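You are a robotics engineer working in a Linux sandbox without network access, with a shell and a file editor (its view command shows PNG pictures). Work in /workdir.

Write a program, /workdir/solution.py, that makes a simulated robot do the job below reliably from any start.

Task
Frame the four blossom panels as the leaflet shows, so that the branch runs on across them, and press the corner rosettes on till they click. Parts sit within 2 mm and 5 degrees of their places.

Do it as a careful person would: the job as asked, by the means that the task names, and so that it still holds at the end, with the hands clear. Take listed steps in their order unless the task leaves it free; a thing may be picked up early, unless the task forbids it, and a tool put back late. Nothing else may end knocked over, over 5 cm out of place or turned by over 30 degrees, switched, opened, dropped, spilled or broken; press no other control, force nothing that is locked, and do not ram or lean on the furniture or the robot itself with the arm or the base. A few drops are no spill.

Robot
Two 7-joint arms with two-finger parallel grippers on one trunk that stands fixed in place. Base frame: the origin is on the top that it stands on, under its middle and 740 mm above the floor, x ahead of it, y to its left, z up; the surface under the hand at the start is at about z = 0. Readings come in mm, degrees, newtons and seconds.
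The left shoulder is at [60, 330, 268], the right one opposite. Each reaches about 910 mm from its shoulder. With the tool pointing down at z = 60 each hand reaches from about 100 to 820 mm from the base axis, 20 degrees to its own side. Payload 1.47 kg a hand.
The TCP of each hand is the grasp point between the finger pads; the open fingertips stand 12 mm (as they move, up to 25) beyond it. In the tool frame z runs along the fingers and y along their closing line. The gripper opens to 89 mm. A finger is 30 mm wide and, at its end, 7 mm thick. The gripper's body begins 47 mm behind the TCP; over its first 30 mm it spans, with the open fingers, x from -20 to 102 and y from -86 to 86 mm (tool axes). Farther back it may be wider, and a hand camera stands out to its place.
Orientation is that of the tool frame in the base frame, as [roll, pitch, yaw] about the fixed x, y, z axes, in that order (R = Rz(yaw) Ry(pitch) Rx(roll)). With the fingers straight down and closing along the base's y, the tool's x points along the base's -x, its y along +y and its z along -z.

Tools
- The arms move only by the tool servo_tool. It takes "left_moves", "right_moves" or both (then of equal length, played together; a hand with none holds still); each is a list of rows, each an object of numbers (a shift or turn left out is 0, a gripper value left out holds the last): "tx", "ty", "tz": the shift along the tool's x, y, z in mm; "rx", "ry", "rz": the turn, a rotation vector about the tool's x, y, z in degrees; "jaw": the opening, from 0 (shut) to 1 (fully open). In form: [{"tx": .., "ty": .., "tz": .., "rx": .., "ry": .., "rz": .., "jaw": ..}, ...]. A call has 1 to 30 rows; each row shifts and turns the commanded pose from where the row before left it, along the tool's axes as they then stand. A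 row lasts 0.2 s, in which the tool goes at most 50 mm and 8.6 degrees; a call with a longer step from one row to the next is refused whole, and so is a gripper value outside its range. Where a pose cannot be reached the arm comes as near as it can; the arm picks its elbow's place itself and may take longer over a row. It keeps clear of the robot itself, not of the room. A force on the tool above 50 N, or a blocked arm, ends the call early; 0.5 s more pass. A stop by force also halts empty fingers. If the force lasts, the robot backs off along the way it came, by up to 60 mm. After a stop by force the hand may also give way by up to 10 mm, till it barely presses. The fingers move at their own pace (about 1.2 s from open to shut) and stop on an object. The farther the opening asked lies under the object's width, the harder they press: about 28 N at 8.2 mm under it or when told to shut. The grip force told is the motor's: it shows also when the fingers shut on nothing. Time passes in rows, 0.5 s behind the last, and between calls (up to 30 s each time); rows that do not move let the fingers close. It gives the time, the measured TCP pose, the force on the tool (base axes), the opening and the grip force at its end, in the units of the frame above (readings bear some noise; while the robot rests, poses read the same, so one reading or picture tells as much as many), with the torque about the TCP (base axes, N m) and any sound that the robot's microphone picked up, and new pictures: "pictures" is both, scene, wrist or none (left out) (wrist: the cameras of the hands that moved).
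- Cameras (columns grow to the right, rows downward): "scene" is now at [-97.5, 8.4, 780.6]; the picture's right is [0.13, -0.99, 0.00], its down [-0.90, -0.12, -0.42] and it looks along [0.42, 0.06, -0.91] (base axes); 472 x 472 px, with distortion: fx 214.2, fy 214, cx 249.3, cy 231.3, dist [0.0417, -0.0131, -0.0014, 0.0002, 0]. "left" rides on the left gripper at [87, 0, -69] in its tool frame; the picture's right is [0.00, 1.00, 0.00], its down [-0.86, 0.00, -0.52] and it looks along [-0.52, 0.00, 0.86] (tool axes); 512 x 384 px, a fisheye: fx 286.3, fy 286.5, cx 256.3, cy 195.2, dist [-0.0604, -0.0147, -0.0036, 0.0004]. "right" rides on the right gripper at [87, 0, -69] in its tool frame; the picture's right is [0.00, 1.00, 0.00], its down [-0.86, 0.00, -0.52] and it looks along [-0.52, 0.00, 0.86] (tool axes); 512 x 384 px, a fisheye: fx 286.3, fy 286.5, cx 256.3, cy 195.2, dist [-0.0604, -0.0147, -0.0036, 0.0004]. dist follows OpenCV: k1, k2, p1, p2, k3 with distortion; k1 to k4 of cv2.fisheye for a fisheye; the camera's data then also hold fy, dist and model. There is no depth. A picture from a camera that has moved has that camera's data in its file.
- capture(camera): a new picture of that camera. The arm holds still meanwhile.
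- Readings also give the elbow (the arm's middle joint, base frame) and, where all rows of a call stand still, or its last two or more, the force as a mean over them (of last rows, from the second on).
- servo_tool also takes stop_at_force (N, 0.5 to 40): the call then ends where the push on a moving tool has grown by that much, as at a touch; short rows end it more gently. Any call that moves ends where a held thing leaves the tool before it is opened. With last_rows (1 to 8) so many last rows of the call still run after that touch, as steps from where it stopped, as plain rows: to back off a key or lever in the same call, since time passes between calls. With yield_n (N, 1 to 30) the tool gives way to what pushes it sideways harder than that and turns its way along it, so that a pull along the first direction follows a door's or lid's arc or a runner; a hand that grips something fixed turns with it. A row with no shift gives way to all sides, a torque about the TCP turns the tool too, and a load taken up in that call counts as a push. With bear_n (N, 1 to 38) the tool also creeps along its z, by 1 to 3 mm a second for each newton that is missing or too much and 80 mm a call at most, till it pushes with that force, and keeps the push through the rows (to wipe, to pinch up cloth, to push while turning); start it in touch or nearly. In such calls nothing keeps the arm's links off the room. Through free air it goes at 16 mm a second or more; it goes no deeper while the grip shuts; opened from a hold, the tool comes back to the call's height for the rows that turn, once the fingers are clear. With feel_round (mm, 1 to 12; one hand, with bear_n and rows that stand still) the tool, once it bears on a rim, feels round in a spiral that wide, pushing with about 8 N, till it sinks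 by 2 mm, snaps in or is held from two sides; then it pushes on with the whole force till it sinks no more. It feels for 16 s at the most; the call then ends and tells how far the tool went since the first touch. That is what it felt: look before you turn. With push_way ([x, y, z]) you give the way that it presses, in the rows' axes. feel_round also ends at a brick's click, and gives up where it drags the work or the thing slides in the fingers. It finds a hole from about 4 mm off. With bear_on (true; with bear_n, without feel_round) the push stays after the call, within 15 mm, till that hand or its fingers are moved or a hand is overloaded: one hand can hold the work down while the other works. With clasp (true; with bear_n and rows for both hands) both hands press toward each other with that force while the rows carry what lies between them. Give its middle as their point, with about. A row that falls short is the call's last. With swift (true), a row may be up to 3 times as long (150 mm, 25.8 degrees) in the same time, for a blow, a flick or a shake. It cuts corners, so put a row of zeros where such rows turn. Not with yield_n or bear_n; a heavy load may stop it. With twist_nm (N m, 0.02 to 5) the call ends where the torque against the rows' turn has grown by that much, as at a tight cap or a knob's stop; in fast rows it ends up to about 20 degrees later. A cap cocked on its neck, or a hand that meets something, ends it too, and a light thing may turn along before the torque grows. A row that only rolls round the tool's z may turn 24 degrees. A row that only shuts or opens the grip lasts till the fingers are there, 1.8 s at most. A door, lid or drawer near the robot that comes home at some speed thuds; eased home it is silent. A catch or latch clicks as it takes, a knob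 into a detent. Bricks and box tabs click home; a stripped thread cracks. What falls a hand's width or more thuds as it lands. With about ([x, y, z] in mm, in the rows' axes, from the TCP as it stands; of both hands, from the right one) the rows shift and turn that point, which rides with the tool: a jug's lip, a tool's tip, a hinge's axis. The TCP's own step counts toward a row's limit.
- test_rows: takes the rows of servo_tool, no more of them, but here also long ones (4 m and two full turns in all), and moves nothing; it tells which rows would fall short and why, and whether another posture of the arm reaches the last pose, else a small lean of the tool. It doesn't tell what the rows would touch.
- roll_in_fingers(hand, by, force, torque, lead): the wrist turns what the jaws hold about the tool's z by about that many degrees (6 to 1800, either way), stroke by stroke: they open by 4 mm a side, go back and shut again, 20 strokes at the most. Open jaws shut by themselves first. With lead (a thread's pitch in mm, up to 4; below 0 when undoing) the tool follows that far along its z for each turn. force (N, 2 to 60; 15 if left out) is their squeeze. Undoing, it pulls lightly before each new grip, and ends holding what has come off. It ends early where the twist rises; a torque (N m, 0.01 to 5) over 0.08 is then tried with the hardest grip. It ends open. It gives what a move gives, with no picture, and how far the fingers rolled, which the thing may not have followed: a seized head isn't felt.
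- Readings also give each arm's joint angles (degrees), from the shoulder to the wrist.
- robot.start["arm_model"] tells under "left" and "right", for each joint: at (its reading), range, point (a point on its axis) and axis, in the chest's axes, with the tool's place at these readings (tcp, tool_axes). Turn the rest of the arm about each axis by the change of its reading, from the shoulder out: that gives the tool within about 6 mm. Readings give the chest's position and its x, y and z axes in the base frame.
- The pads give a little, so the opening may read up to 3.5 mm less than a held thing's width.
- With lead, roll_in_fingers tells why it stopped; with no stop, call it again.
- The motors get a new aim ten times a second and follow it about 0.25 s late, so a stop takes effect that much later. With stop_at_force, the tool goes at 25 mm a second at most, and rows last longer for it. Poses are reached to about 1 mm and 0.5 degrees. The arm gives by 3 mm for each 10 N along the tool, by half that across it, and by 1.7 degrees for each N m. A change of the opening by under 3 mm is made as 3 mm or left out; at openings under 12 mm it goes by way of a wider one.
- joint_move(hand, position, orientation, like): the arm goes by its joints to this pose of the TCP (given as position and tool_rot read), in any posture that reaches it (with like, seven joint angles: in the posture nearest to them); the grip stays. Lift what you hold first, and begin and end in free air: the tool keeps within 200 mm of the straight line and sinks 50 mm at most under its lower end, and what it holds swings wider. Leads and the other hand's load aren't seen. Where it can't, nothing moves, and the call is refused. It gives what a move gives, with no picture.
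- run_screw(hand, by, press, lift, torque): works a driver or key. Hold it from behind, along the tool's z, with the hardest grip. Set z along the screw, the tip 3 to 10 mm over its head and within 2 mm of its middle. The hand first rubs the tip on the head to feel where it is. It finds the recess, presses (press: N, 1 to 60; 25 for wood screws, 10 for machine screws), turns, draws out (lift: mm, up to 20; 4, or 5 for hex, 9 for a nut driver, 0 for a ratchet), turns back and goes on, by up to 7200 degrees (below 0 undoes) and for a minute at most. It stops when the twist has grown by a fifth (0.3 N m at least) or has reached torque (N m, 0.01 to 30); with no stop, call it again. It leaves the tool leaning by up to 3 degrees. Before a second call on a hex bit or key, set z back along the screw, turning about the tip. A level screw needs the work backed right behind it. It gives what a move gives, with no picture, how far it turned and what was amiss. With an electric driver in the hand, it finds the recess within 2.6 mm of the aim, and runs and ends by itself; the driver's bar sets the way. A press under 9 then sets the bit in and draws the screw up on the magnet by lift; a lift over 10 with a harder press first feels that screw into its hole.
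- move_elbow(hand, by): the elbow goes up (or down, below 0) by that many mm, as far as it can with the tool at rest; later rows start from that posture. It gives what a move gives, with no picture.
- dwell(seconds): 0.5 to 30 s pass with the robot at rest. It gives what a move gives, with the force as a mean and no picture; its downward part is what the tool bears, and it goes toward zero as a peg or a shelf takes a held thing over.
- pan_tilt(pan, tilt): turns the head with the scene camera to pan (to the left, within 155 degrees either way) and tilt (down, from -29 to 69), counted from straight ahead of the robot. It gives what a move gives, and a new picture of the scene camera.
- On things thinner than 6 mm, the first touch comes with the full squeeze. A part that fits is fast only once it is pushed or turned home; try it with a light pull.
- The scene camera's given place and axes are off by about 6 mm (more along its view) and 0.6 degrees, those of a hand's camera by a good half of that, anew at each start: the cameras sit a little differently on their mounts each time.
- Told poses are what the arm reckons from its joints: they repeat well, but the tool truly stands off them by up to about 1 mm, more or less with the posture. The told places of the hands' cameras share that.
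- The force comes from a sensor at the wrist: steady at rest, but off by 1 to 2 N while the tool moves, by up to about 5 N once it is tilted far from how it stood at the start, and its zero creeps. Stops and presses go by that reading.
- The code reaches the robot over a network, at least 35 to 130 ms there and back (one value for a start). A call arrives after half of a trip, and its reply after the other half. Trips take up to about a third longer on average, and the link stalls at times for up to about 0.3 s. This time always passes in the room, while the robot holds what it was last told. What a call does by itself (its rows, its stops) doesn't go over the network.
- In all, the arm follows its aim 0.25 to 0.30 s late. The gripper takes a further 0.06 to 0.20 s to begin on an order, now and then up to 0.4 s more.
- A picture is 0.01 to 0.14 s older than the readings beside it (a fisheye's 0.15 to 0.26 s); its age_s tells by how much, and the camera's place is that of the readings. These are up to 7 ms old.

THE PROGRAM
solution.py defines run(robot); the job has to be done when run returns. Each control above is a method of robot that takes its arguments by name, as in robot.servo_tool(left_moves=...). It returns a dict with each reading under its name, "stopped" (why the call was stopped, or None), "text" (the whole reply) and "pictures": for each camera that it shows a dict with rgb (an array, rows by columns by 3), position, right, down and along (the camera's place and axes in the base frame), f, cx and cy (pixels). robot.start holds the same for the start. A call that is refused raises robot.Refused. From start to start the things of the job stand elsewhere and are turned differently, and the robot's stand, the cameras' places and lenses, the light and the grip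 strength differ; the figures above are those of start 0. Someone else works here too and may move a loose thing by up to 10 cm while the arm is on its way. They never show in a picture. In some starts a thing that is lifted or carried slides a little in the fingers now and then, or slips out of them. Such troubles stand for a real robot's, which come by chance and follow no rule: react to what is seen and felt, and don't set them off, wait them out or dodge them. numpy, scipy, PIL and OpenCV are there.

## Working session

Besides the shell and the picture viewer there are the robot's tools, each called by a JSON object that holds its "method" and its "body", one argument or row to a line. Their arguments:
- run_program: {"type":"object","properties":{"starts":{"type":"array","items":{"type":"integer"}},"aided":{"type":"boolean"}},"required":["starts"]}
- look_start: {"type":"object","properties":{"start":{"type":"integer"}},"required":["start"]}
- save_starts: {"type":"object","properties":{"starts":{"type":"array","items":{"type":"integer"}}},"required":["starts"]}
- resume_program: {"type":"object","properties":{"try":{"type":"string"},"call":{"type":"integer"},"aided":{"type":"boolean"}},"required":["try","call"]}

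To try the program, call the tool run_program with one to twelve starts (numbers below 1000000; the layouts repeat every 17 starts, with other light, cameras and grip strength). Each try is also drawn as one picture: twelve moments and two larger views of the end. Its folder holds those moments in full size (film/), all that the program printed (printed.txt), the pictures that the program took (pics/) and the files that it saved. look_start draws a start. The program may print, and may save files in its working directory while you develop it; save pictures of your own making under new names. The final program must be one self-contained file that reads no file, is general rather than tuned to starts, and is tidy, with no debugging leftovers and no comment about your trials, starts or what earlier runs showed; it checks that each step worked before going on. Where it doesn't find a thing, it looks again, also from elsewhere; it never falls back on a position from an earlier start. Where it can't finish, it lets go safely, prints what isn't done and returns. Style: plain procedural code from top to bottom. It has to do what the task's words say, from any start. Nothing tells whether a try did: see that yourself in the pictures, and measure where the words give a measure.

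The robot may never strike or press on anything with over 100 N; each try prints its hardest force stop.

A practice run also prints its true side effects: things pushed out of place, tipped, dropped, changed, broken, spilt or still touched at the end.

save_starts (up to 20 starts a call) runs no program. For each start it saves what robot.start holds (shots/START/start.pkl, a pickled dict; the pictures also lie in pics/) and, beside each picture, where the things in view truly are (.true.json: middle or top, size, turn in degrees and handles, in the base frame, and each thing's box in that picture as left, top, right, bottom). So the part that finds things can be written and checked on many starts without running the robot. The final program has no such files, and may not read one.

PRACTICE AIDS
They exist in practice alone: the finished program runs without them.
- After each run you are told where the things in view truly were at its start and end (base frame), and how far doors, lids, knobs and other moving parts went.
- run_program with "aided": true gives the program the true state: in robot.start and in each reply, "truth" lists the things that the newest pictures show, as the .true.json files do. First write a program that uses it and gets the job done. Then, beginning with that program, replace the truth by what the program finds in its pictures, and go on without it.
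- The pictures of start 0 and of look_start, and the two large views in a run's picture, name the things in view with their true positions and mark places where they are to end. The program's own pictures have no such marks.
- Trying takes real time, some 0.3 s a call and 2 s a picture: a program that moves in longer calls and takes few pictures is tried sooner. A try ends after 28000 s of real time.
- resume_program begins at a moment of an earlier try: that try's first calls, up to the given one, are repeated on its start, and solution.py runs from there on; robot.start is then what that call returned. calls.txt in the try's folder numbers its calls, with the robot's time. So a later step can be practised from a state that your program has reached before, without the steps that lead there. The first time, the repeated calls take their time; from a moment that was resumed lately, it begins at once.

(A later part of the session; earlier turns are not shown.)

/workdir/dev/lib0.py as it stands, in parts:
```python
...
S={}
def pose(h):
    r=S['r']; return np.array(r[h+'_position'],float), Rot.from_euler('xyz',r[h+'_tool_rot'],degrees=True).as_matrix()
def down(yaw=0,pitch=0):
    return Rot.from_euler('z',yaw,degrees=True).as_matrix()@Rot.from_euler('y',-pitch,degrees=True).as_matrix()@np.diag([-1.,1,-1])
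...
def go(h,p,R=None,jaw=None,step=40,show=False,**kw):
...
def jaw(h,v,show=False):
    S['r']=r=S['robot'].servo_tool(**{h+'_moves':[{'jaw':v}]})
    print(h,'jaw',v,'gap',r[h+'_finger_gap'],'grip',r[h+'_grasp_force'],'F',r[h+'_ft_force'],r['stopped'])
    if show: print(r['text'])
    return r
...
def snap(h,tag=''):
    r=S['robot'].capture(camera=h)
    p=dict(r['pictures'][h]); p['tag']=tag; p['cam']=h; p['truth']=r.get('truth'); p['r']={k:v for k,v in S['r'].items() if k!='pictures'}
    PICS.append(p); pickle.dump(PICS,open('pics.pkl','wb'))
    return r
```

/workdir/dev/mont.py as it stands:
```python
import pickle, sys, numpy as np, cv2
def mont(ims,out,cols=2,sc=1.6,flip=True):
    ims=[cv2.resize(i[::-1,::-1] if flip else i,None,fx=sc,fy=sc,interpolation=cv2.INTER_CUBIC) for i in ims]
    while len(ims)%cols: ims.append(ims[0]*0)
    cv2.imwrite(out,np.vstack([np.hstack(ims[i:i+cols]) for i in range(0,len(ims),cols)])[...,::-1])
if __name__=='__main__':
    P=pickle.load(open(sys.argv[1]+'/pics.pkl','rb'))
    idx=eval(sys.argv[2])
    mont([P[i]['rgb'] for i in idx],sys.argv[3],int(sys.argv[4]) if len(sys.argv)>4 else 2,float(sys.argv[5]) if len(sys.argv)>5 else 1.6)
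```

{"method": "run_program", "body": {
  "starts": [0],
  "aided": true
}}

```text
start 0: the program ran to its end; ended at 84 s after 58 calls; force stops 0; side effects: none; picture: runs/008_start0/film.png
truly, at the start (base frame, mm): frame back board middle [266.0, 78.0, 20.0], turned -93.0 degrees; white blossom panel middle [507.0, -244.0, 9.0], turned -65.0 degrees; pink blossom panel middle [294.0, -148.0, 9.0], turned -101.0 degrees; red blossom panel middle [458.0, 55.0, 9.0], turned -4.0 degrees; blue blossom panel middle [487.0, -407.0, 9.0], turned 150.0 degrees; long gilt moulding middle [302.0, 278.0, 10.0], turned -3.0 degrees; short gilt moulding middle [351.0, 408.0, 10.0], turned 180.0 degrees; long gilt moulding middle [274.0, 360.0, 10.0], turned -3.0 degrees; short gilt moulding middle [339.0, 559.0, 10.0], turned 98.0 degrees; corner rosette middle [270.0, -314.0, 8.0], turned 31.0 degrees; corner rosette middle [63.0, -172.0, 8.0], turned -54.0 degrees; corner rosette middle [159.0, -206.0, 8.0], turned -160.0 degrees; corner rosette middle [331.0, -226.0, 8.0], turned 110.0 degrees; leaflet middle [665.0, 125.0, 133.0], turned -89.0 degrees
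truly, at the end (base frame, mm): frame back board middle [267.0, 85.0, 20.0], turned -93.0 degrees; white blossom panel middle [507.0, -244.0, 9.0], turned -65.0 degrees; pink blossom panel middle [294.0, -148.0, 9.0], turned -101.0 degrees; red blossom panel middle [266.0, 54.0, 18.0], turned -93.0 degrees; blue blossom panel middle [487.0, -407.0, 9.0], turned 150.0 degrees; long gilt moulding middle [302.0, 278.0, 10.0], turned -3.0 degrees; short gilt moulding middle [351.0, 408.0, 10.0], turned 180.0 degrees; long gilt moulding middle [274.0, 360.0, 10.0], turned -3.0 degrees; short gilt moulding middle [339.0, 559.0, 10.0], turned 98.0 degrees; corner rosette middle [270.0, -314.0, 8.0], turned 31.0 degrees; corner rosette middle [63.0, -172.0, 8.0], turned -54.0 degrees; corner rosette middle [159.0, -206.0, 8.0], turned -160.0 degrees; corner rosette middle [331.0, -226.0, 8.0], turned 110.0 degrees; leaflet middle [665.0, 125.0, 133.0], turned -89.0 degrees
d pose now lies on the row's line, as far along as the tool got 53.5
 [261.6, 47.3, 50.0] [180.0, -0.4, 177.9] F [-0.3, 0.2, -1.1] T [-0.02, -0.03, 0.0] gap 45.9 None 54.5
left -> [267.   44.2  48. ] got [267.3, 44.2, 48.3] [179.9, 0.1, 177.4] F [-0.5, 0.5, -0.6] gap 45.9 stop None t 55.4
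down [267.3, 43.7, 42.5] [-180.0, 0.2, 177.4] F [-0.1, 0.1, -0.5] T [-0.04, -0.04, 0.0] gap 45.9 stopped in row 5 (left hand): the force on the tool changed by as much as was asked; the commanded pose now lies on the row's line, as far along as the tool got 57.0
feel [266.8, 53.6, 36.6] [179.5, 0.4, 177.1] F [0.3, 5.4, 9.4] T [0.12, -0.02, -0.42] gap 45.9 None 74.3
clock: 74.3
left_position: [266.8, 53.6, 36.6]
left_tool_rot: [179.5, 0.4, 177.1]
left_ft_force: [0.3, 5.4, 9.4]
left_mean force: [-1.1, -0.34, 7.14]
left_wrist_torque: [0.12, -0.02, -0.42]
left_finger_gap: 45.9
left_grasp_force: 27.1
left_joint angles: [38.4, 0.4, 14.9, 154.6, -1.7, 25.2, -128.0]
left_elbow: [93.2, 286.9, 560.9]
right_position: [349.8, -380.4, 329.3]
right_tool_rot: [179.7, -0.1, 120.2]
right_ft_force: [0.8, -0.2, 0.0]
right_mean force: [0.72, -0.15, 0.13]
right_wrist_torque: [0.04, 0.12, 0.0]
right_finger_gap: 88.8
right_grasp_force: 0.1
right_joint angles: [32.3, -43.3, -28.3, 131.5, -18.8, 88.0, -108.7]
right_elbow: [-68.0, -440.1, 513.0]
left joints allow a turn about the tool's z of: [50.0, -300.0]
the left tool went since the first touch: [-1.0, 10.3, -5.2]
chest position: [0.0, 0.0, 268.0]
chest axes: [[1.0, 0.0, 0.0001], [0.0, 1.0, 0.0], [-0.0001, 0.0, 1.0]]
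head pan, tilt: [7.6, 65.1]
side [266.8, 53.7, 36.6] [179.6, 0.4, 177.1] F [-1.9, 3.0, 9.1] T [0.11, -0.01, -0.35] gap 45.9 None 75.3
side [266.9, 53.7, 36.6] [179.6, 0.4, 177.1] F [-1.6, 0.9, 8.1] T [0.12, 0.03, -0.33] gap 45.9 None 76.2
side [266.9, 53.8, 36.6] [179.7, 0.4, 177.1] F [-1.6, -1.5, 6.9] T [0.15, 0.03, -0.29] gap 45.9 None 77.1
side [266.9, 53.8, 36.6] [179.8, 0.5, 177.1] F [-1.5, -3.4, 6.1] T [0.12, 0.06, -0.28] gap 45.9 None 78.0
side [266.9, 54.0, 36.7] [179.9, 0.5, 177.1] F [-1.4, -5.3, 5.2] T [0.07, 0.09, -0.29] gap 45.9 None 78.9
side [267.2, 54.6, 36.4] [-180.0, 0.5, 177.2] F [-1.1, -6.1, 4.4] T [0.02, 0.05, -0.27] gap 45.9 None 79.8
back [267.2, 54.2, 36.3] [179.5, 0.5, 177.3] F [0.1, 5.4, 9.1] T [0.1, -0.04, -0.34] gap 45.9 None 80.6
left jaw 0.6 gap 52.8 grip 0.0 F [-0.5, -0.1, -0.1] None
left -> [264.6  46.8 200. ] got [263.5, 46.0, 196.8] [179.8, 0.8, 177.8] F [-0.2, -0.3, -0.1] gap 52.8 stop None t 84.0
```

```bash
cd /workdir; cut -c1-190 runs/008_start0/printed.txt | head -48; python3 dev/mont.py runs/008_start0 "[0,1,2,3,4,5]" dev/a.png 2 1.5
```

```text
right -> [ 350. -380.  330.] got [349.9, -380.3, 329.3] [179.7, -0.1, 120.1] F [0.6, 0.0, 0.1] gap 88.8 stop None t 2.4
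left -> [435. 160. 300.] got [434.5, 159.7, 300.0] [179.9, -0.1, -93.9] F [-0.2, -0.4, -0.1] gap 88.8 stop None t 5.3
left -> [458.  55. 100.] got [458.9, 55.1, 99.3] [179.9, 0.3, -94.0] F [0.0, -0.6, 0.0] gap 63.9 stop None t 8.2
left -> [458.   55.   29.5] got [457.9, 55.1, 30.5] [-180.0, 0.2, -94.1] F [0.1, -0.1, 0.4] gap 63.9 stop None t 9.4
left jaw 0 gap 45.9 grip 27.0 F [-0.3, -0.1, 0.5] None
left -> [458.  55. 100.] got [458.2, 54.5, 99.4] [-180.0, 0.2, -94.1] F [-0.2, -0.4, -0.6] gap 45.9 stop None t 12.8
weigh [458.2, 54.6, 99.2] [-180.0, 0.2, -94.1] F [-0.2, -0.4, -0.4] T [0.07, -0.03, 0.0] gap 45.9 None 14.1
left -> [264.6  46.8 100. ] got [264.5, 46.1, 99.9] [180.0, 0.2, 178.1] F [0.1, -0.3, -0.9] gap 45.9 stop None t 17.3
left -> [264.6  46.8  48. ] got [264.6, 47.3, 48.3] [180.0, 0.2, 177.7] F [-0.3, -0.1, -0.5] gap 45.9 stop None t 18.6
down 0,0 [264.9, 47.2, 39.3] [-180.0, 0.0, 177.4] F [-0.2, 0.1, 0.6] T [0.04, -0.03, -0.1] gap 45.9 stopped in row 7 (left hand): the force on the tool changed by as much as was asked; the c
 [264.5, 47.2, 49.2] [-180.0, 0.1, 177.6] F [-0.1, -0.2, -0.7] T [0.02, 0.0, -0.01] gap 45.9 None 21.6
left -> [264.6  45.8  48. ] got [265.0, 45.0, 48.4] [-180.0, 0.1, 177.6] F [-0.4, 0.1, -0.9] gap 45.9 stop None t 22.5
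down 1,0 [265.3, 45.8, 42.0] [-180.0, 0.0, 177.6] F [-0.3, 0.2, 0.6] T [-0.02, -0.02, -0.01] gap 45.9 stopped in row 5 (left hand): the force on the tool changed by as much as was asked; the
 [265.1, 45.2, 52.1] [-180.0, 0.1, 177.6] F [-0.2, -0.3, -0.6] T [0.04, -0.04, -0.01] gap 45.9 None 25.1
left -> [264.5  44.8  48. ] got [264.6, 45.2, 48.3] [-179.9, -0.4, 177.6] F [0.0, -0.3, -0.5] gap 45.9 stop None t 26.0
down 2,0 [265.0, 44.6, 42.1] [-179.8, 0.0, 177.5] F [0.0, 0.4, 0.2] T [-0.04, -0.02, 0.0] gap 45.9 stopped in row 6 (left hand): the force on the tool changed by as much as was asked; the co
 [263.9, 44.9, 52.1] [-180.0, -0.5, 177.6] F [0.2, -0.2, -0.6] T [0.04, 0.02, -0.01] gap 45.9 None 28.7
left -> [264.5  43.8  48. ] got [264.9, 43.5, 48.0] [179.9, -0.1, 177.6] F [0.3, -0.4, -0.5] gap 45.9 stop None t 29.6
down 3,0 [265.4, 43.5, 42.1] [179.9, -0.1, 177.7] F [-0.5, 0.0, 0.3] T [0.05, -0.05, 0.0] gap 45.9 stopped in row 5 (left hand): the force on the tool changed by as much as was asked; the co
 [265.0, 44.1, 52.2] [179.8, -0.1, 177.6] F [-0.2, -0.2, -0.4] T [0.03, -0.03, -0.01] gap 45.9 None 32.1
left -> [264.7  47.8  48. ] got [264.7, 47.7, 48.2] [-179.7, 0.5, 177.6] F [-0.3, -0.1, -0.4] gap 45.9 stop None t 33.0
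down -1,0 [264.9, 47.3, 39.4] [-179.8, 0.4, 177.4] F [0.4, 0.0, -0.7] T [0.0, 0.04, -0.12] gap 45.9 stopped in row 6 (left hand): the force on the tool changed by as much as was asked; the c
 [264.5, 47.9, 49.8] [-179.8, 0.4, 177.9] F [-0.3, 0.0, -0.4] T [-0.01, -0.05, -0.01] gap 45.9 None 35.8
left -> [264.7  48.8  48. ] got [264.4, 48.7, 48.3] [-179.7, -0.1, 177.4] F [-0.2, 0.0, -0.7] gap 45.9 stop None t 36.7
down -2,0 [264.9, 47.7, 39.2] [-179.7, 0.1, 177.3] F [0.0, -1.0, 0.5] T [0.01, -0.09, -0.07] gap 45.9 stopped in row 7 (left hand): the force on the tool changed by as much as was asked; the
 [264.4, 48.9, 49.0] [180.0, -0.1, 177.5] F [0.0, 0.4, -0.7] T [-0.04, 0.02, 0.0] gap 45.9 None 39.6
left -> [266.1  46.8  48. ] got [266.6, 46.7, 47.5] [179.9, -0.1, 177.5] F [0.1, 0.1, -0.8] gap 45.9 stop None t 40.5
down 0,1.5 [266.1, 46.6, 41.2] [179.9, 0.0, 177.4] F [-0.9, 0.4, -0.3] T [-0.01, -0.07, 0.01] gap 45.9 stopped in row 6 (left hand): the force on the tool changed by as much as was asked; th
 [266.1, 46.4, 51.9] [-180.0, 0.1, 177.4] F [-0.1, -0.1, -0.7] T [0.02, -0.01, -0.01] gap 45.9 None 43.2
left -> [267.6  46.7  48. ] got [268.4, 46.8, 48.1] [180.0, 0.1, 177.9] F [-0.3, 0.1, -0.6] gap 45.9 stop None t 44.0
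down 0,3 [268.6, 46.6, 42.2] [180.0, 0.1, 177.9] F [-0.1, 0.4, 0.1] T [-0.02, -0.02, -0.01] gap 45.9 stopped in row 5 (left hand): the force on the tool changed by as much as was asked; the 
 [267.7, 46.5, 51.7] [180.0, 0.0, 177.9] F [-0.4, 0.0, -0.7] T [0.0, -0.06, 0.0] gap 45.9 None 46.7
left -> [263.1  46.9  48. ] got [263.1, 47.4, 48.3] [180.0, 0.0, 177.5] F [-0.4, -0.2, -0.5] gap 45.9 stop None t 47.6
down 0,-1.5 [263.9, 47.1, 40.4] [-180.0, 0.1, 177.4] F [1.6, 0.2, -0.2] T [0.02, -0.07, -0.07] gap 45.9 stopped in row 6 (left hand): the force on the tool changed by as much as was asked; t
 [263.4, 46.8, 50.8] [-180.0, 0.1, 177.5] F [0.0, -0.3, -0.7] T [0.04, 0.0, 0.0] gap 45.9 None 50.5
left -> [261.6  46.9  48. ] got [261.9, 47.2, 47.8] [-180.0, 0.1, 177.4] F [-0.4, 0.0, -0.4] gap 45.9 stop None t 51.5
down 0,-3 [262.5, 47.1, 40.2] [-179.9, -0.3, 177.9] F [-0.2, -0.2, 0.5] T [0.04, -0.04, 0.0] gap 45.9 stopped in row 7 (left hand): the force on the tool changed by as much as was asked; the
 [261.6, 47.3, 50.0] [180.0, -0.4, 177.9] F [-0.3, 0.2, -1.1] T [-0.02, -0.03, 0.0] gap 45.9 None 54.5
left -> [267.   44.2  48. ] got [267.3, 44.2, 48.3] [179.9, 0.1, 177.4] F [-0.5, 0.5, -0.6] gap 45.9 stop None t 55.4
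down [267.3, 43.7, 42.5] [-180.0, 0.2, 177.4] F [-0.1, 0.1, -0.5] T [-0.04, -0.04, 0.0] gap 45.9 stopped in row 5 (left hand): the force on the tool changed by as much as was asked; the comm
feel [266.8, 53.6, 36.6] [179.5, 0.4, 177.1] F [0.3, 5.4, 9.4] T [0.12, -0.02, -0.42] gap 45.9 None 74.3
clock: 74.3
left_position: [266.8, 53.6, 36.6]
left_tool_rot: [179.5, 0.4, 177.1]
left_ft_force: [0.3, 5.4, 9.4]
left_mean force: [-1.1, -0.34, 7.14]
left_wrist_torque: [0.12, -0.02, -0.42]
left_finger_gap: 45.9
```

View /workdir/dev/a.png

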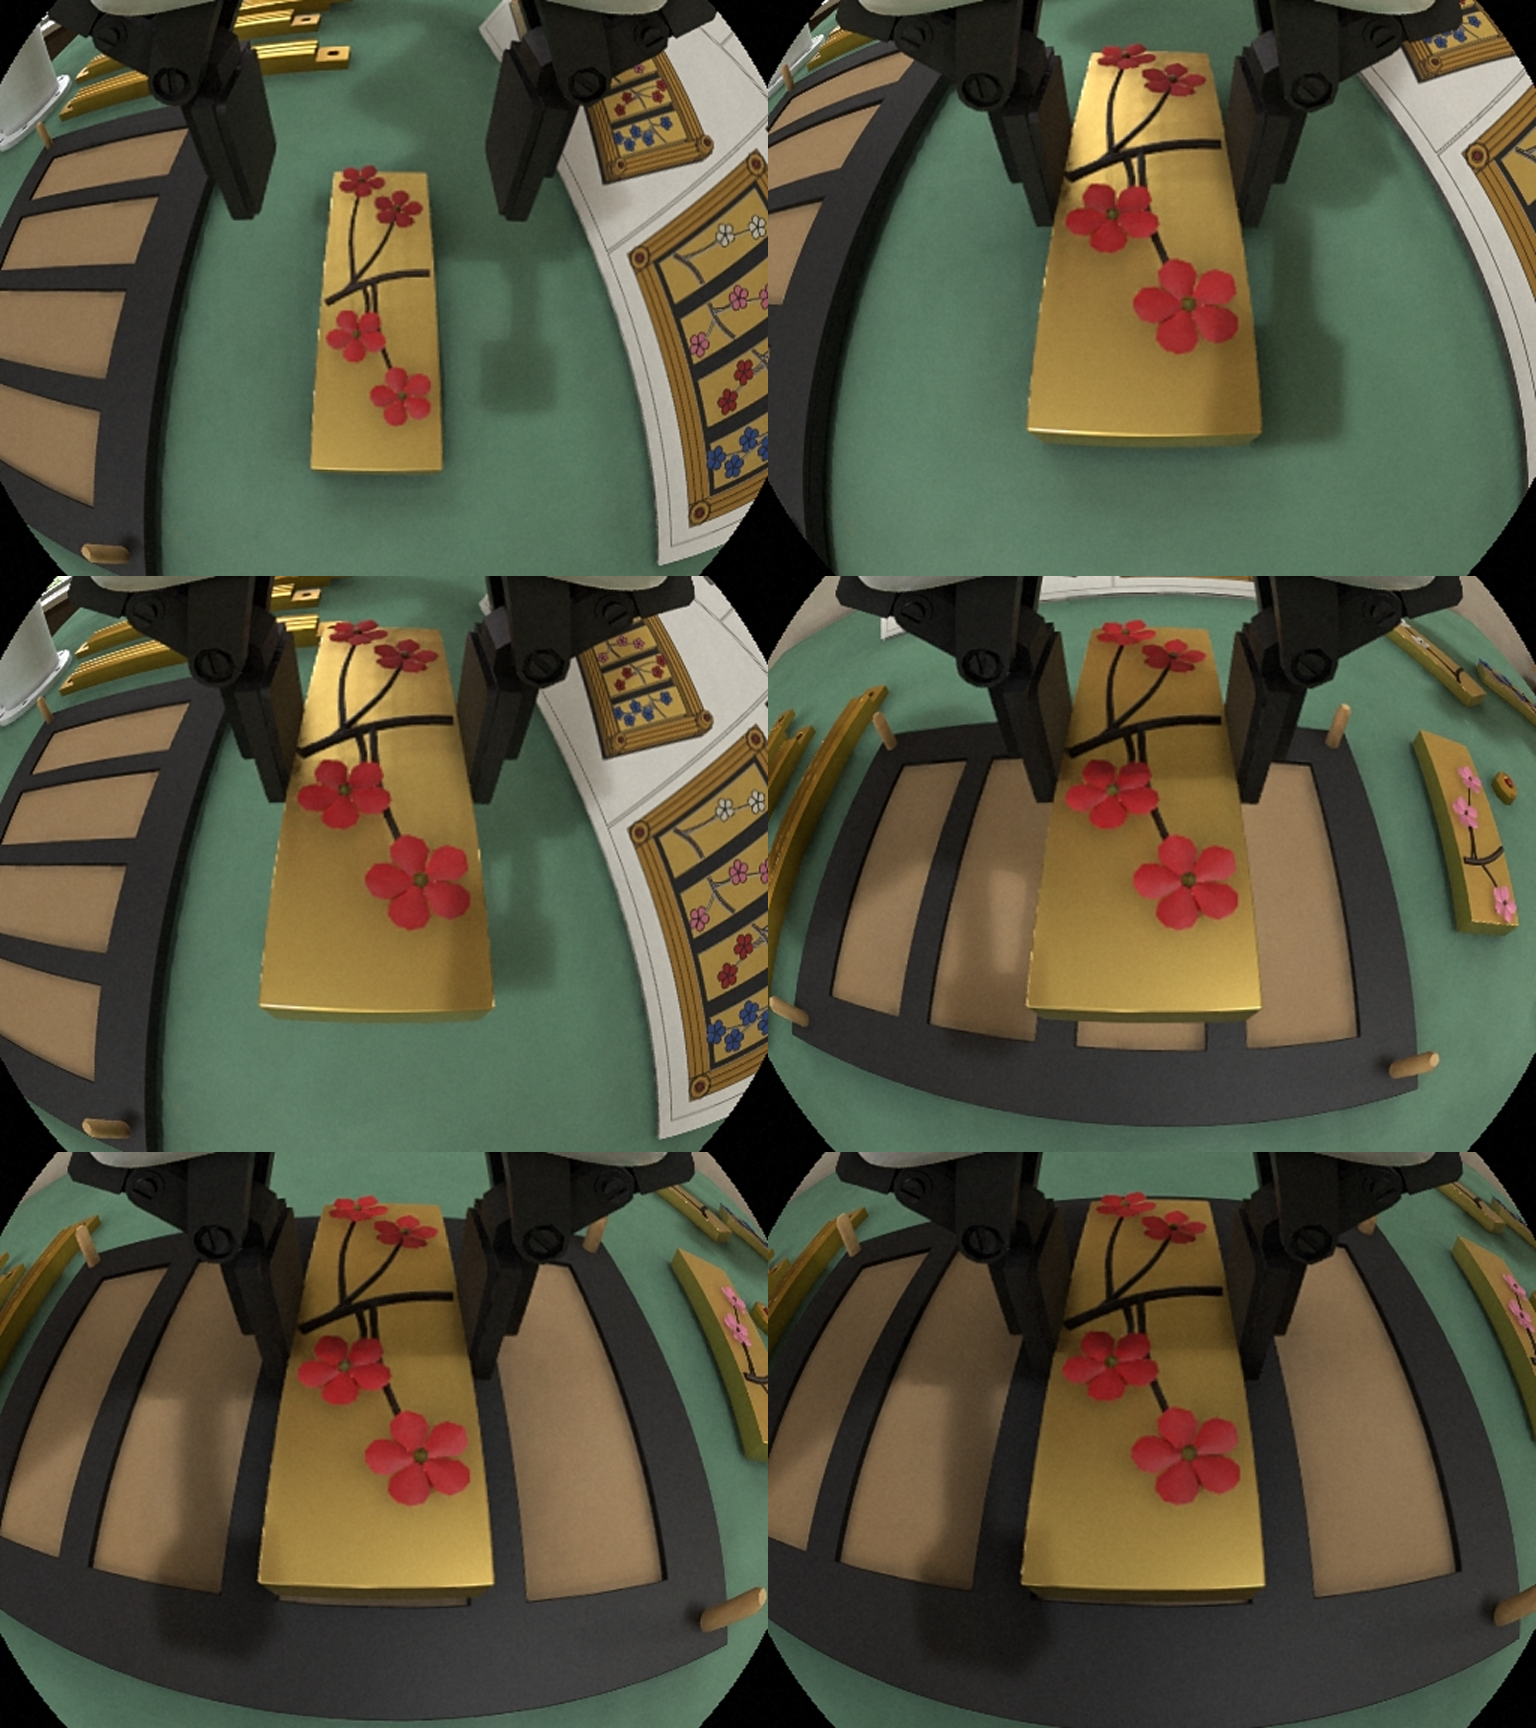

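```bash
cd /workdir
cp dev/lib0.py solution.py; cat >> solution.py <<'E'
def sv(h,rs,tag='',**kw):
    r=S['r']=S['robot'].servo_tool(**{h+'_moves':[{k:float(v) for k,v in x.items()} for x in rs]},**kw)
    print(tag,r[h+'_position'],r[h+'_tool_rot'],'F',r[h+'_ft_force'],'gap',r[h+'_finger_gap'],(r['stopped'] or '')[:18],[l for l in r['text'].split('\n') if 'sound' in l or 'click' in l or 'hear' in l])
    return r
def W(x,y,z):
    a=np.radians(-92.35); return np.array([265.5+x*np.cos(a)-y*np.sin(a),78.2+x*np.sin(a)+y*np.cos(a),z])
def turn(h,p,y0,y1):
    n=int(abs(y1-y0)//80)+1
    p0=pose(h)[0]
    for i in range(1,n+1): go(h,p0+(np.array(p)-p0)*i/n,down(y0+(y1-y0)*i/n))
def run(robot):
    S['robot']=robot; S['r']=robot.start
    h='left'
    go('right',[350,-380,330],down(-60))
    go(h,[435,160,300],down(86)); S['r']=robot.move_elbow(hand=h,by=200)
    cur=86
    for (x,y,yaw,off),(bx,by,byaw) in [((302,278,177,55),(55,88,87.65)),((274,360,177,55),(55,-88,87.65)),((351,408,180,10),(-134,10,177.65)),((339,559,98,10),(134,10,177.65))]:
        d=-np.array([np.cos(np.radians(yaw)),np.sin(np.radians(yaw))])*off
        turn(h,[x+d[0],y+d[1],110],cur,yaw); jaw(h,.42)
        go(h,[x+d[0],y+d[1],50]); sv(h,[{'tz':2}]*7,'dn',stop_at_force=5); jaw(h,0)
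        go(h,[x+d[0],y+d[1],120]); snap(h)
        turn(h,W(bx,by,120),yaw,byaw); cur=byaw
        go(h,W(bx,by,82),down(byaw)); snap(h)
        sv(h,[{'tz':2}]*13,'insert',stop_at_force=5); snap(h)
        sv(h,[{'jaw':.38}],'open'); go(h,W(bx,by,130)); snap(h)
    turn(h,[331,-226,110],cur,65); jaw(h,.5)
    go(h,[331,-226,42]); sv(h,[{'tz':2}]*7,'dn',stop_at_force=5); jaw(h,0)
    go(h,[331,-226,120]); snap(h)
    turn(h,W(134,88,120),65,87.65)
    go(h,W(134,88,74),down(87.65)); snap(h)
    sv(h,[{'tz':2}]*10,'touch',stop_at_force=4); snap(h)
    for i in range(12):
        r=sv(h,[{'tz':1}],'push')
        if r[h+'_ft_force'][2]>30: break
    print(r['text'][-300:])
    snap(h); sv(h,[{'tz':-6}],'relax'); sv(h,[{'jaw':.45}],'open'); go(h,W(134,88,130)); snap(h)
E
```

```text
(no output)
```

{"method": "run_program", "body": {
  "starts": [0],
  "aided": true
}}

```text
start 0: the program ran to its end; ended at 125 s after 98 calls; force stops 0; side effects: none; picture: runs/009_start0/film.png
truly, at the start (base frame, mm): frame back board middle [266.0, 78.0, 20.0], turned -93.0 degrees; white blossom panel middle [507.0, -244.0, 9.0], turned -65.0 degrees; pink blossom panel middle [294.0, -148.0, 9.0], turned -101.0 degrees; red blossom panel middle [458.0, 55.0, 9.0], turned -4.0 degrees; blue blossom panel middle [487.0, -407.0, 9.0], turned 150.0 degrees; long gilt moulding middle [302.0, 278.0, 10.0], turned -3.0 degrees; short gilt moulding middle [351.0, 408.0, 10.0], turned 180.0 degrees; long gilt moulding middle [274.0, 360.0, 10.0], turned -3.0 degrees; short gilt moulding middle [339.0, 559.0, 10.0], turned 98.0 degrees; corner rosette middle [270.0, -314.0, 8.0], turned 31.0 degrees; corner rosette middle [63.0, -172.0, 8.0], turned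 -54.0 degrees; corner rosette middle [159.0, -206.0, 8.0], turned -160.0 degrees; corner rosette middle [331.0, -226.0, 8.0], turned 110.0 degrees; leaflet middle [665.0, 125.0, 133.0], turned -89.0 degrees
truly, at the end (base frame, mm): frame back board middle [266.0, 78.0, 20.0], turned -93.0 degrees; white blossom panel middle [507.0, -244.0, 9.0], turned -65.0 degrees; pink blossom panel middle [294.0, -148.0, 9.0], turned -101.0 degrees; red blossom panel middle [458.0, 55.0, 9.0], turned -4.0 degrees; blue blossom panel middle [487.0, -407.0, 9.0], turned 150.0 degrees; long gilt moulding middle [401.0, 276.0, 10.0], turned -4.0 degrees; short gilt moulding middle [272.0, 212.0, 22.0], turned 178.0 degrees; long gilt moulding middle [178.0, 81.0, 22.0], turned -93.0 degrees; short gilt moulding middle [260.0, -56.0, 27.0], turned 178.0 degrees; corner rosette middle [270.0, -314.0, 8.0], turned 31.0 degrees; corner rosette middle [63.0, -172.0, 8.0], turned -54.0 degrees; corner rosette middle [159.0, -206.0, 8.0], turned -160.0 degrees; corner rosette middle [348.0, -60.0, 41.0], turned 133.0 degrees; leaflet middle [665.0, 125.0, 133.0], turned -89.0 degrees
0.0, -58.6] F [0.0, -0.3, -0.5] gap 33.9 stop None t 95.7
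left -> [ 331. -226.  110.] got [330.8, -225.8, 110.3] [-180.0, 0.3, -115.0] F [0.1, 0.1, -0.5] gap 33.9 stop None t 98.0
left jaw 0.5 gap 44.1 grip 0.2 F [-0.3, 0.1, -0.5] None
left -> [ 331. -226.   42.] got [330.0, -226.6, 43.2] [-179.9, 0.1, -114.9] F [-0.1, -0.2, 0.0] gap 44.1 stop None t 100.3
dn [330.5, -225.7, 27.9] [-179.9, 0.1, -114.9] F [-0.4, 0.0, 0.0] gap 44.1  []
left jaw 0 gap 26.1 grip 28.1 F [-0.4, 0.0, -0.1] None
left -> [ 331. -226.  120.] got [331.3, -225.8, 119.8] [-179.9, 0.1, -114.9] F [0.1, -0.1, -0.4] gap 26.1 stop None t 105.2
left -> [347.9 -59.3 120. ] got [347.2, -59.1, 119.7] [-179.9, -0.1, -92.6] F [-0.5, -0.4, -0.6] gap 26.1 stop None t 107.0
left -> [347.9 -59.3  74. ] got [347.9, -60.2, 74.2] [179.9, 0.1, -92.1] F [-0.2, -0.2, -0.5] gap 26.1 stop None t 108.1
touch [348.0, -59.9, 64.5] [179.9, 0.2, -92.1] F [-0.2, -0.5, -0.6] gap 26.1 stopped in row 7 ( []
push [347.9, -60.3, 63.5] [179.9, 0.1, -92.1] F [-0.1, -0.3, -0.8] gap 26.1  []
push [348.0, -60.2, 62.6] [179.9, 0.1, -92.1] F [-0.1, -0.6, -0.5] gap 26.1  []
push [347.9, -60.4, 61.6] [179.9, 0.1, -92.1] F [0.0, -0.4, 0.1] gap 26.1  []
push [348.0, -60.5, 61.5] [-180.0, 0.1, -92.1] F [-0.2, -0.4, 1.6] gap 26.1  []
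push [348.1, -60.4, 61.4] [-180.0, 0.0, -92.1] F [-0.5, -0.5, 3.6] gap 26.1  []
push [348.2, -60.5, 61.4] [-180.0, 0.0, -92.1] F [-1.1, -0.1, 5.7] gap 26.1  []
push [348.3, -60.6, 61.3] [-180.0, 0.1, -92.1] F [-1.8, 0.8, 8.0] gap 26.1  []
push [348.3, -60.8, 61.2] [-179.9, 0.1, -92.1] F [-2.6, 2.0, 10.4] gap 26.1  []
push [348.6, -61.0, 60.5] [180.0, 0.1, -92.2] F [-2.8, 2.4, 11.5] gap 26.1  []
push [348.3, -61.1, 60.2] [180.0, 0.1, -92.2] F [-3.0, 2.7, 11.4] gap 26.1  []
push [348.4, -61.1, 59.1] [180.0, 0.1, -92.2] F [-2.9, 2.6, 11.2] gap 26.1  []
push [348.4, -61.2, 58.8] [-179.9, -0.1, -92.2] F [-2.9, 1.5, 11.5] gap 26.1  []
ight_joint angles: [32.3, -43.3, -28.3, 131.5, -18.8, 88.0, -108.7]
right_elbow: [-67.9, -440.0, 513.0]
left joints allow a turn about the tool's z of: [180.0, -220.0]
chest position: [0.0, 0.0, 268.0]
chest axes: [[1.0, 0.0, 0.0001], [0.0, 1.0, 0.0], [-0.0001, 0.0, 1.0]]
head pan, tilt: [7.6, 65.1]
relax [348.2, -60.6, 59.0] [-180.0, -0.1, -92.1] F [-0.3, -2.1, 1.8] gap 26.1  []
open [347.9, -59.8, 57.9] [-180.0, 0.0, -92.1] F [-0.4, -0.4, -0.2] gap 39.9  []
left -> [347.9 -59.3 130. ] got [347.6, -59.2, 130.1] [179.9, 0.0, -92.0] F [0.2, 0.1, -0.5] gap 39.9 stop None t 124.5
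```

```bash
cd /workdir; cut -c1-170 runs/009_start0/printed.txt | head -56; python3 dev/mont.py runs/009_start0 "[0,4,5,6,7,9,10,13,14,17,19,20]" dev/a.png 3 1.2
```

```text
right -> [ 350. -380.  330.] got [349.9, -380.3, 329.3] [179.7, -0.1, 120.1] F [0.6, 0.0, 0.1] gap 88.8 stop None t 2.4
left -> [435. 160. 300.] got [434.5, 159.7, 300.0] [179.9, -0.1, -93.9] F [-0.2, -0.4, -0.1] gap 88.8 stop None t 5.3
left -> [395.7 217.5 205.1] got [395.9, 217.8, 205.3] [-180.0, -0.1, -48.4] F [-0.1, -0.3, -0.1] gap 88.8 stop None t 8.2
left -> [356.9 275.1 110. ] got [356.3, 275.5, 110.5] [-179.9, -0.1, -2.8] F [-0.2, -0.3, -0.2] gap 88.8 stop None t 10.2
left jaw 0.42 gap 37.5 grip 0.1 F [-0.4, -0.4, -0.3] None
left -> [356.9 275.1  50. ] got [357.5, 275.1, 49.9] [-179.8, 0.1, -2.9] F [-0.3, 0.0, -0.1] gap 37.5 stop None t 13.0
dn [357.2, 275.1, 43.7] [-179.8, 0.0, -2.9] F [-0.7, -0.2, 1.1] gap 37.5 stopped in row 6 ( []
left jaw 0 gap 0.0 grip 22.8 F [-0.4, -0.5, 0.4] None
left -> [356.9 275.1 120. ] got [356.9, 275.3, 120.1] [-179.8, -0.2, -2.9] F [-0.1, -0.3, -0.3] gap 0.0 stop None t 17.3
left -> [354.  147.5 120. ] got [354.5, 147.3, 119.3] [179.9, 0.1, -47.7] F [-0.2, -0.4, -0.1] gap 0.0 stop None t 19.4
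left -> [351.2  19.6 120. ] got [351.1, 18.9, 120.7] [179.7, 0.1, -92.2] F [-0.3, -0.3, 0.1] gap 0.0 stop None t 21.2
left -> [351.2  19.6  82. ] got [351.4, 20.2, 81.6] [-179.8, 0.2, -92.6] F [0.0, -0.1, -0.1] gap 0.0 stop None t 22.1
insert [351.3, 20.5, 55.3] [-179.8, 0.2, -92.6] F [-0.2, 0.1, 0.3] gap 0.0  []
open [351.3, 20.5, 55.3] [-179.8, 0.1, -92.6] F [-0.2, 0.0, 0.3] gap 33.9  []
left -> [351.2  19.6 130. ] got [350.6, 20.3, 130.0] [-179.7, 0.1, -92.6] F [-0.4, -0.1, -0.6] gap 33.9 stop None t 28.3
left -> [339.8 188.7 120. ] got [339.6, 188.1, 119.6] [179.9, -0.4, -47.6] F [-0.1, 0.0, 0.0] gap 33.9 stop None t 30.3
left -> [328.9 357.1 110. ] got [329.1, 357.6, 110.5] [-179.8, 0.2, -2.9] F [-0.4, -0.2, -0.6] gap 33.9 stop None t 32.3
left jaw 0.42 gap 36.9 grip 0.1 F [-0.3, 0.0, -0.5] None
left -> [328.9 357.1  50. ] got [328.7, 356.6, 50.8] [-179.7, 0.3, -2.9] F [-0.4, 0.1, -0.4] gap 36.9 stop None t 34.8
dn [328.5, 356.9, 35.9] [-179.7, 0.2, -2.9] F [-0.1, 0.2, 0.0] gap 36.9  []
left jaw 0 gap 24.0 grip 28.0 F [0.1, 0.3, 0.0] None
left -> [328.9 357.1 120. ] got [329.7, 357.3, 119.7] [-179.6, -0.2, -3.2] F [0.8, 1.1, -1.5] gap 24.3 stop None t 39.6
left -> [252.5 192.1 119.8] got [253.1, 192.7, 121.5] [180.0, 0.6, -49.1] F [2.7, 5.6, -1.2] gap 28.5 stop None t 41.7
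left -> [175.3  26.9 120. ] got [179.0, 22.5, 122.4] [179.7, -0.4, -90.6] F [0.2, -0.5, -0.2] gap 24.3 stop None t 43.7
left -> [175.3  26.9  82. ] got [175.9, 28.8, 81.5] [-179.7, -0.2, -92.4] F [0.1, 2.0, -0.4] gap 24.0 stop None t 44.8
insert [175.9, 27.7, 68.3] [-179.7, -0.4, -92.5] F [-0.6, 0.0, -0.7] gap 24.0 stopped in row 9 ( []
open [175.9, 27.6, 68.3] [-179.8, -0.4, -92.5] F [-0.3, 0.0, -0.2] gap 33.9  []
left -> [175.3  26.9 130. ] got [175.5, 27.0, 130.0] [-179.7, -0.6, -92.5] F [-0.3, -0.2, 0.1] gap 33.9 stop None t 50.0
left -> [268.2 217.5 120. ] got [268.0, 217.9, 120.7] [-179.9, 0.1, -45.9] F [-0.3, -0.5, -0.4] gap 33.9 stop None t 52.1
left -> [361. 408. 110.] got [361.6, 407.9, 110.1] [-179.8, 0.1, -0.3] F [-0.6, 0.0, 0.0] gap 33.9 stop None t 54.2
left jaw 0.42 gap 37.2 grip 0.0 F [-0.6, -0.2, 0.0] None
left -> [361. 408.  50.] got [360.5, 407.9, 49.8] [-179.9, 0.3, -0.3] F [-0.3, 0.1, -0.7] gap 37.2 stop None t 56.7
dn [360.6, 408.0, 36.2] [-179.9, 0.2, -0.2] F [0.0, -0.3, -0.2] gap 37.2  []
left jaw 0 gap 24.0 grip 27.7 F [0.0, -0.3, 0.1] None
left -> [361. 408. 120.] got [360.8, 408.1, 120.3] [-179.9, 0.2, -0.2] F [-0.3, 0.0, -0.8] gap 24.0 stop None t 61.6
left -> [281.  211.7 120. ] got [280.7, 211.6, 119.8] [179.9, -0.2, -2.4] F [0.0, 0.0, -0.7] gap 24.0 stop None t 63.8
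left -> [281.  211.7  82. ] got [281.5, 212.0, 82.5] [-179.7, 0.2, -2.4] F [-0.3, -0.2, -0.4] gap 24.0 stop None t 64.7
insert [281.7, 211.3, 56.1] [-179.9, 0.1, -2.6] F [0.1, -3.0, 0.0] gap 24.0  []
open [281.0, 211.6, 55.5] [-179.9, 0.2, -2.3] F [-0.6, -0.1, -0.3] gap 33.9  []
left -> [281.  211.7 130. ] got [281.1, 211.9, 130.6] [-180.0, -0.1, -2.3] F [-0.1, -0.5, -0.4] gap 33.9 stop None t 70.6
left -> [340.4 549.1 110. ] got [340.6, 548.3, 109.8] [179.9, 0.3, -82.1] F [-0.3, -0.2, -0.3] gap 33.9 stop None t 74.2
left jaw 0.42 gap 36.9 grip 0.0 F [-0.1, -0.1, -0.3] None
left -> [340.4 549.1  50. ] got [340.2, 548.4, 50.6] [179.7, 0.2, -82.1] F [-0.2, -0.4, -0.3] gap 36.9 stop None t 77.5
dn [340.7, 548.6, 36.3] [179.8, 0.3, -82.1] F [-0.3, -0.2, -0.1] gap 36.9  []
left jaw 0 gap 24.0 grip 28.0 F [-0.1, -0.2, 0.3] None
left -> [340.4 549.1 120. ] got [340.2, 549.7, 120.4] [179.9, 0.3, -82.1] F [-0.3, 0.0, -0.9] gap 24.0 stop None t 82.4
left -> [270.  -56.1 120. ] got [270.4, -56.8, 121.0] [179.7, 0.3, -2.4] F [0.0, 0.0, -1.1] gap 24.0 stop None t 86.4
left -> [270.  -56.1  82. ] got [269.7, -55.6, 83.4] [-179.8, -0.2, -2.5] F [-0.3, -0.2, -0.4] gap 24.0 stop None t 87.3
insert [270.3, -56.5, 57.9] [-179.9, 0.0, -2.7] F [0.1, -2.4, 2.0] gap 24.0  []
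open [270.3, -55.4, 55.9] [-179.9, -0.1, -2.4] F [-0.1, -0.3, -0.2] gap 33.9  []
left -> [270.  -56.1 130. ] got [269.2, -56.3, 130.8] [-179.9, -0.2, -2.4] F [0.0, -0.2, -0.9] gap 33.9 stop None t 93.3
left -> [ 300.1 -141.1  120.4] got [300.8, -141.0, 120.0] [-180.0, 0.0, -58.6] F [0.0, -0.3, -0.5] gap 33.9 stop None t 95.7
left -> [ 331. -226.  110.] got [330.8, -225.8, 110.3] [-180.0, 0.3, -115.0] F [0.1, 0.1, -0.5] gap 33.9 stop None t 98.0
left jaw 0.5 gap 44.1 grip 0.2 F [-0.3, 0.1, -0.5] None
left -> [ 331. -226.   42.] got [330.0, -226.6, 43.2] [-179.9, 0.1, -114.9] F [-0.1, -0.2, 0.0] gap 44.1 stop None t 100.3
dn [330.5, -225.7, 27.9] [-179.9, 0.1, -114.9] F [-0.4, 0.0, 0.0] gap 44.1  []
```

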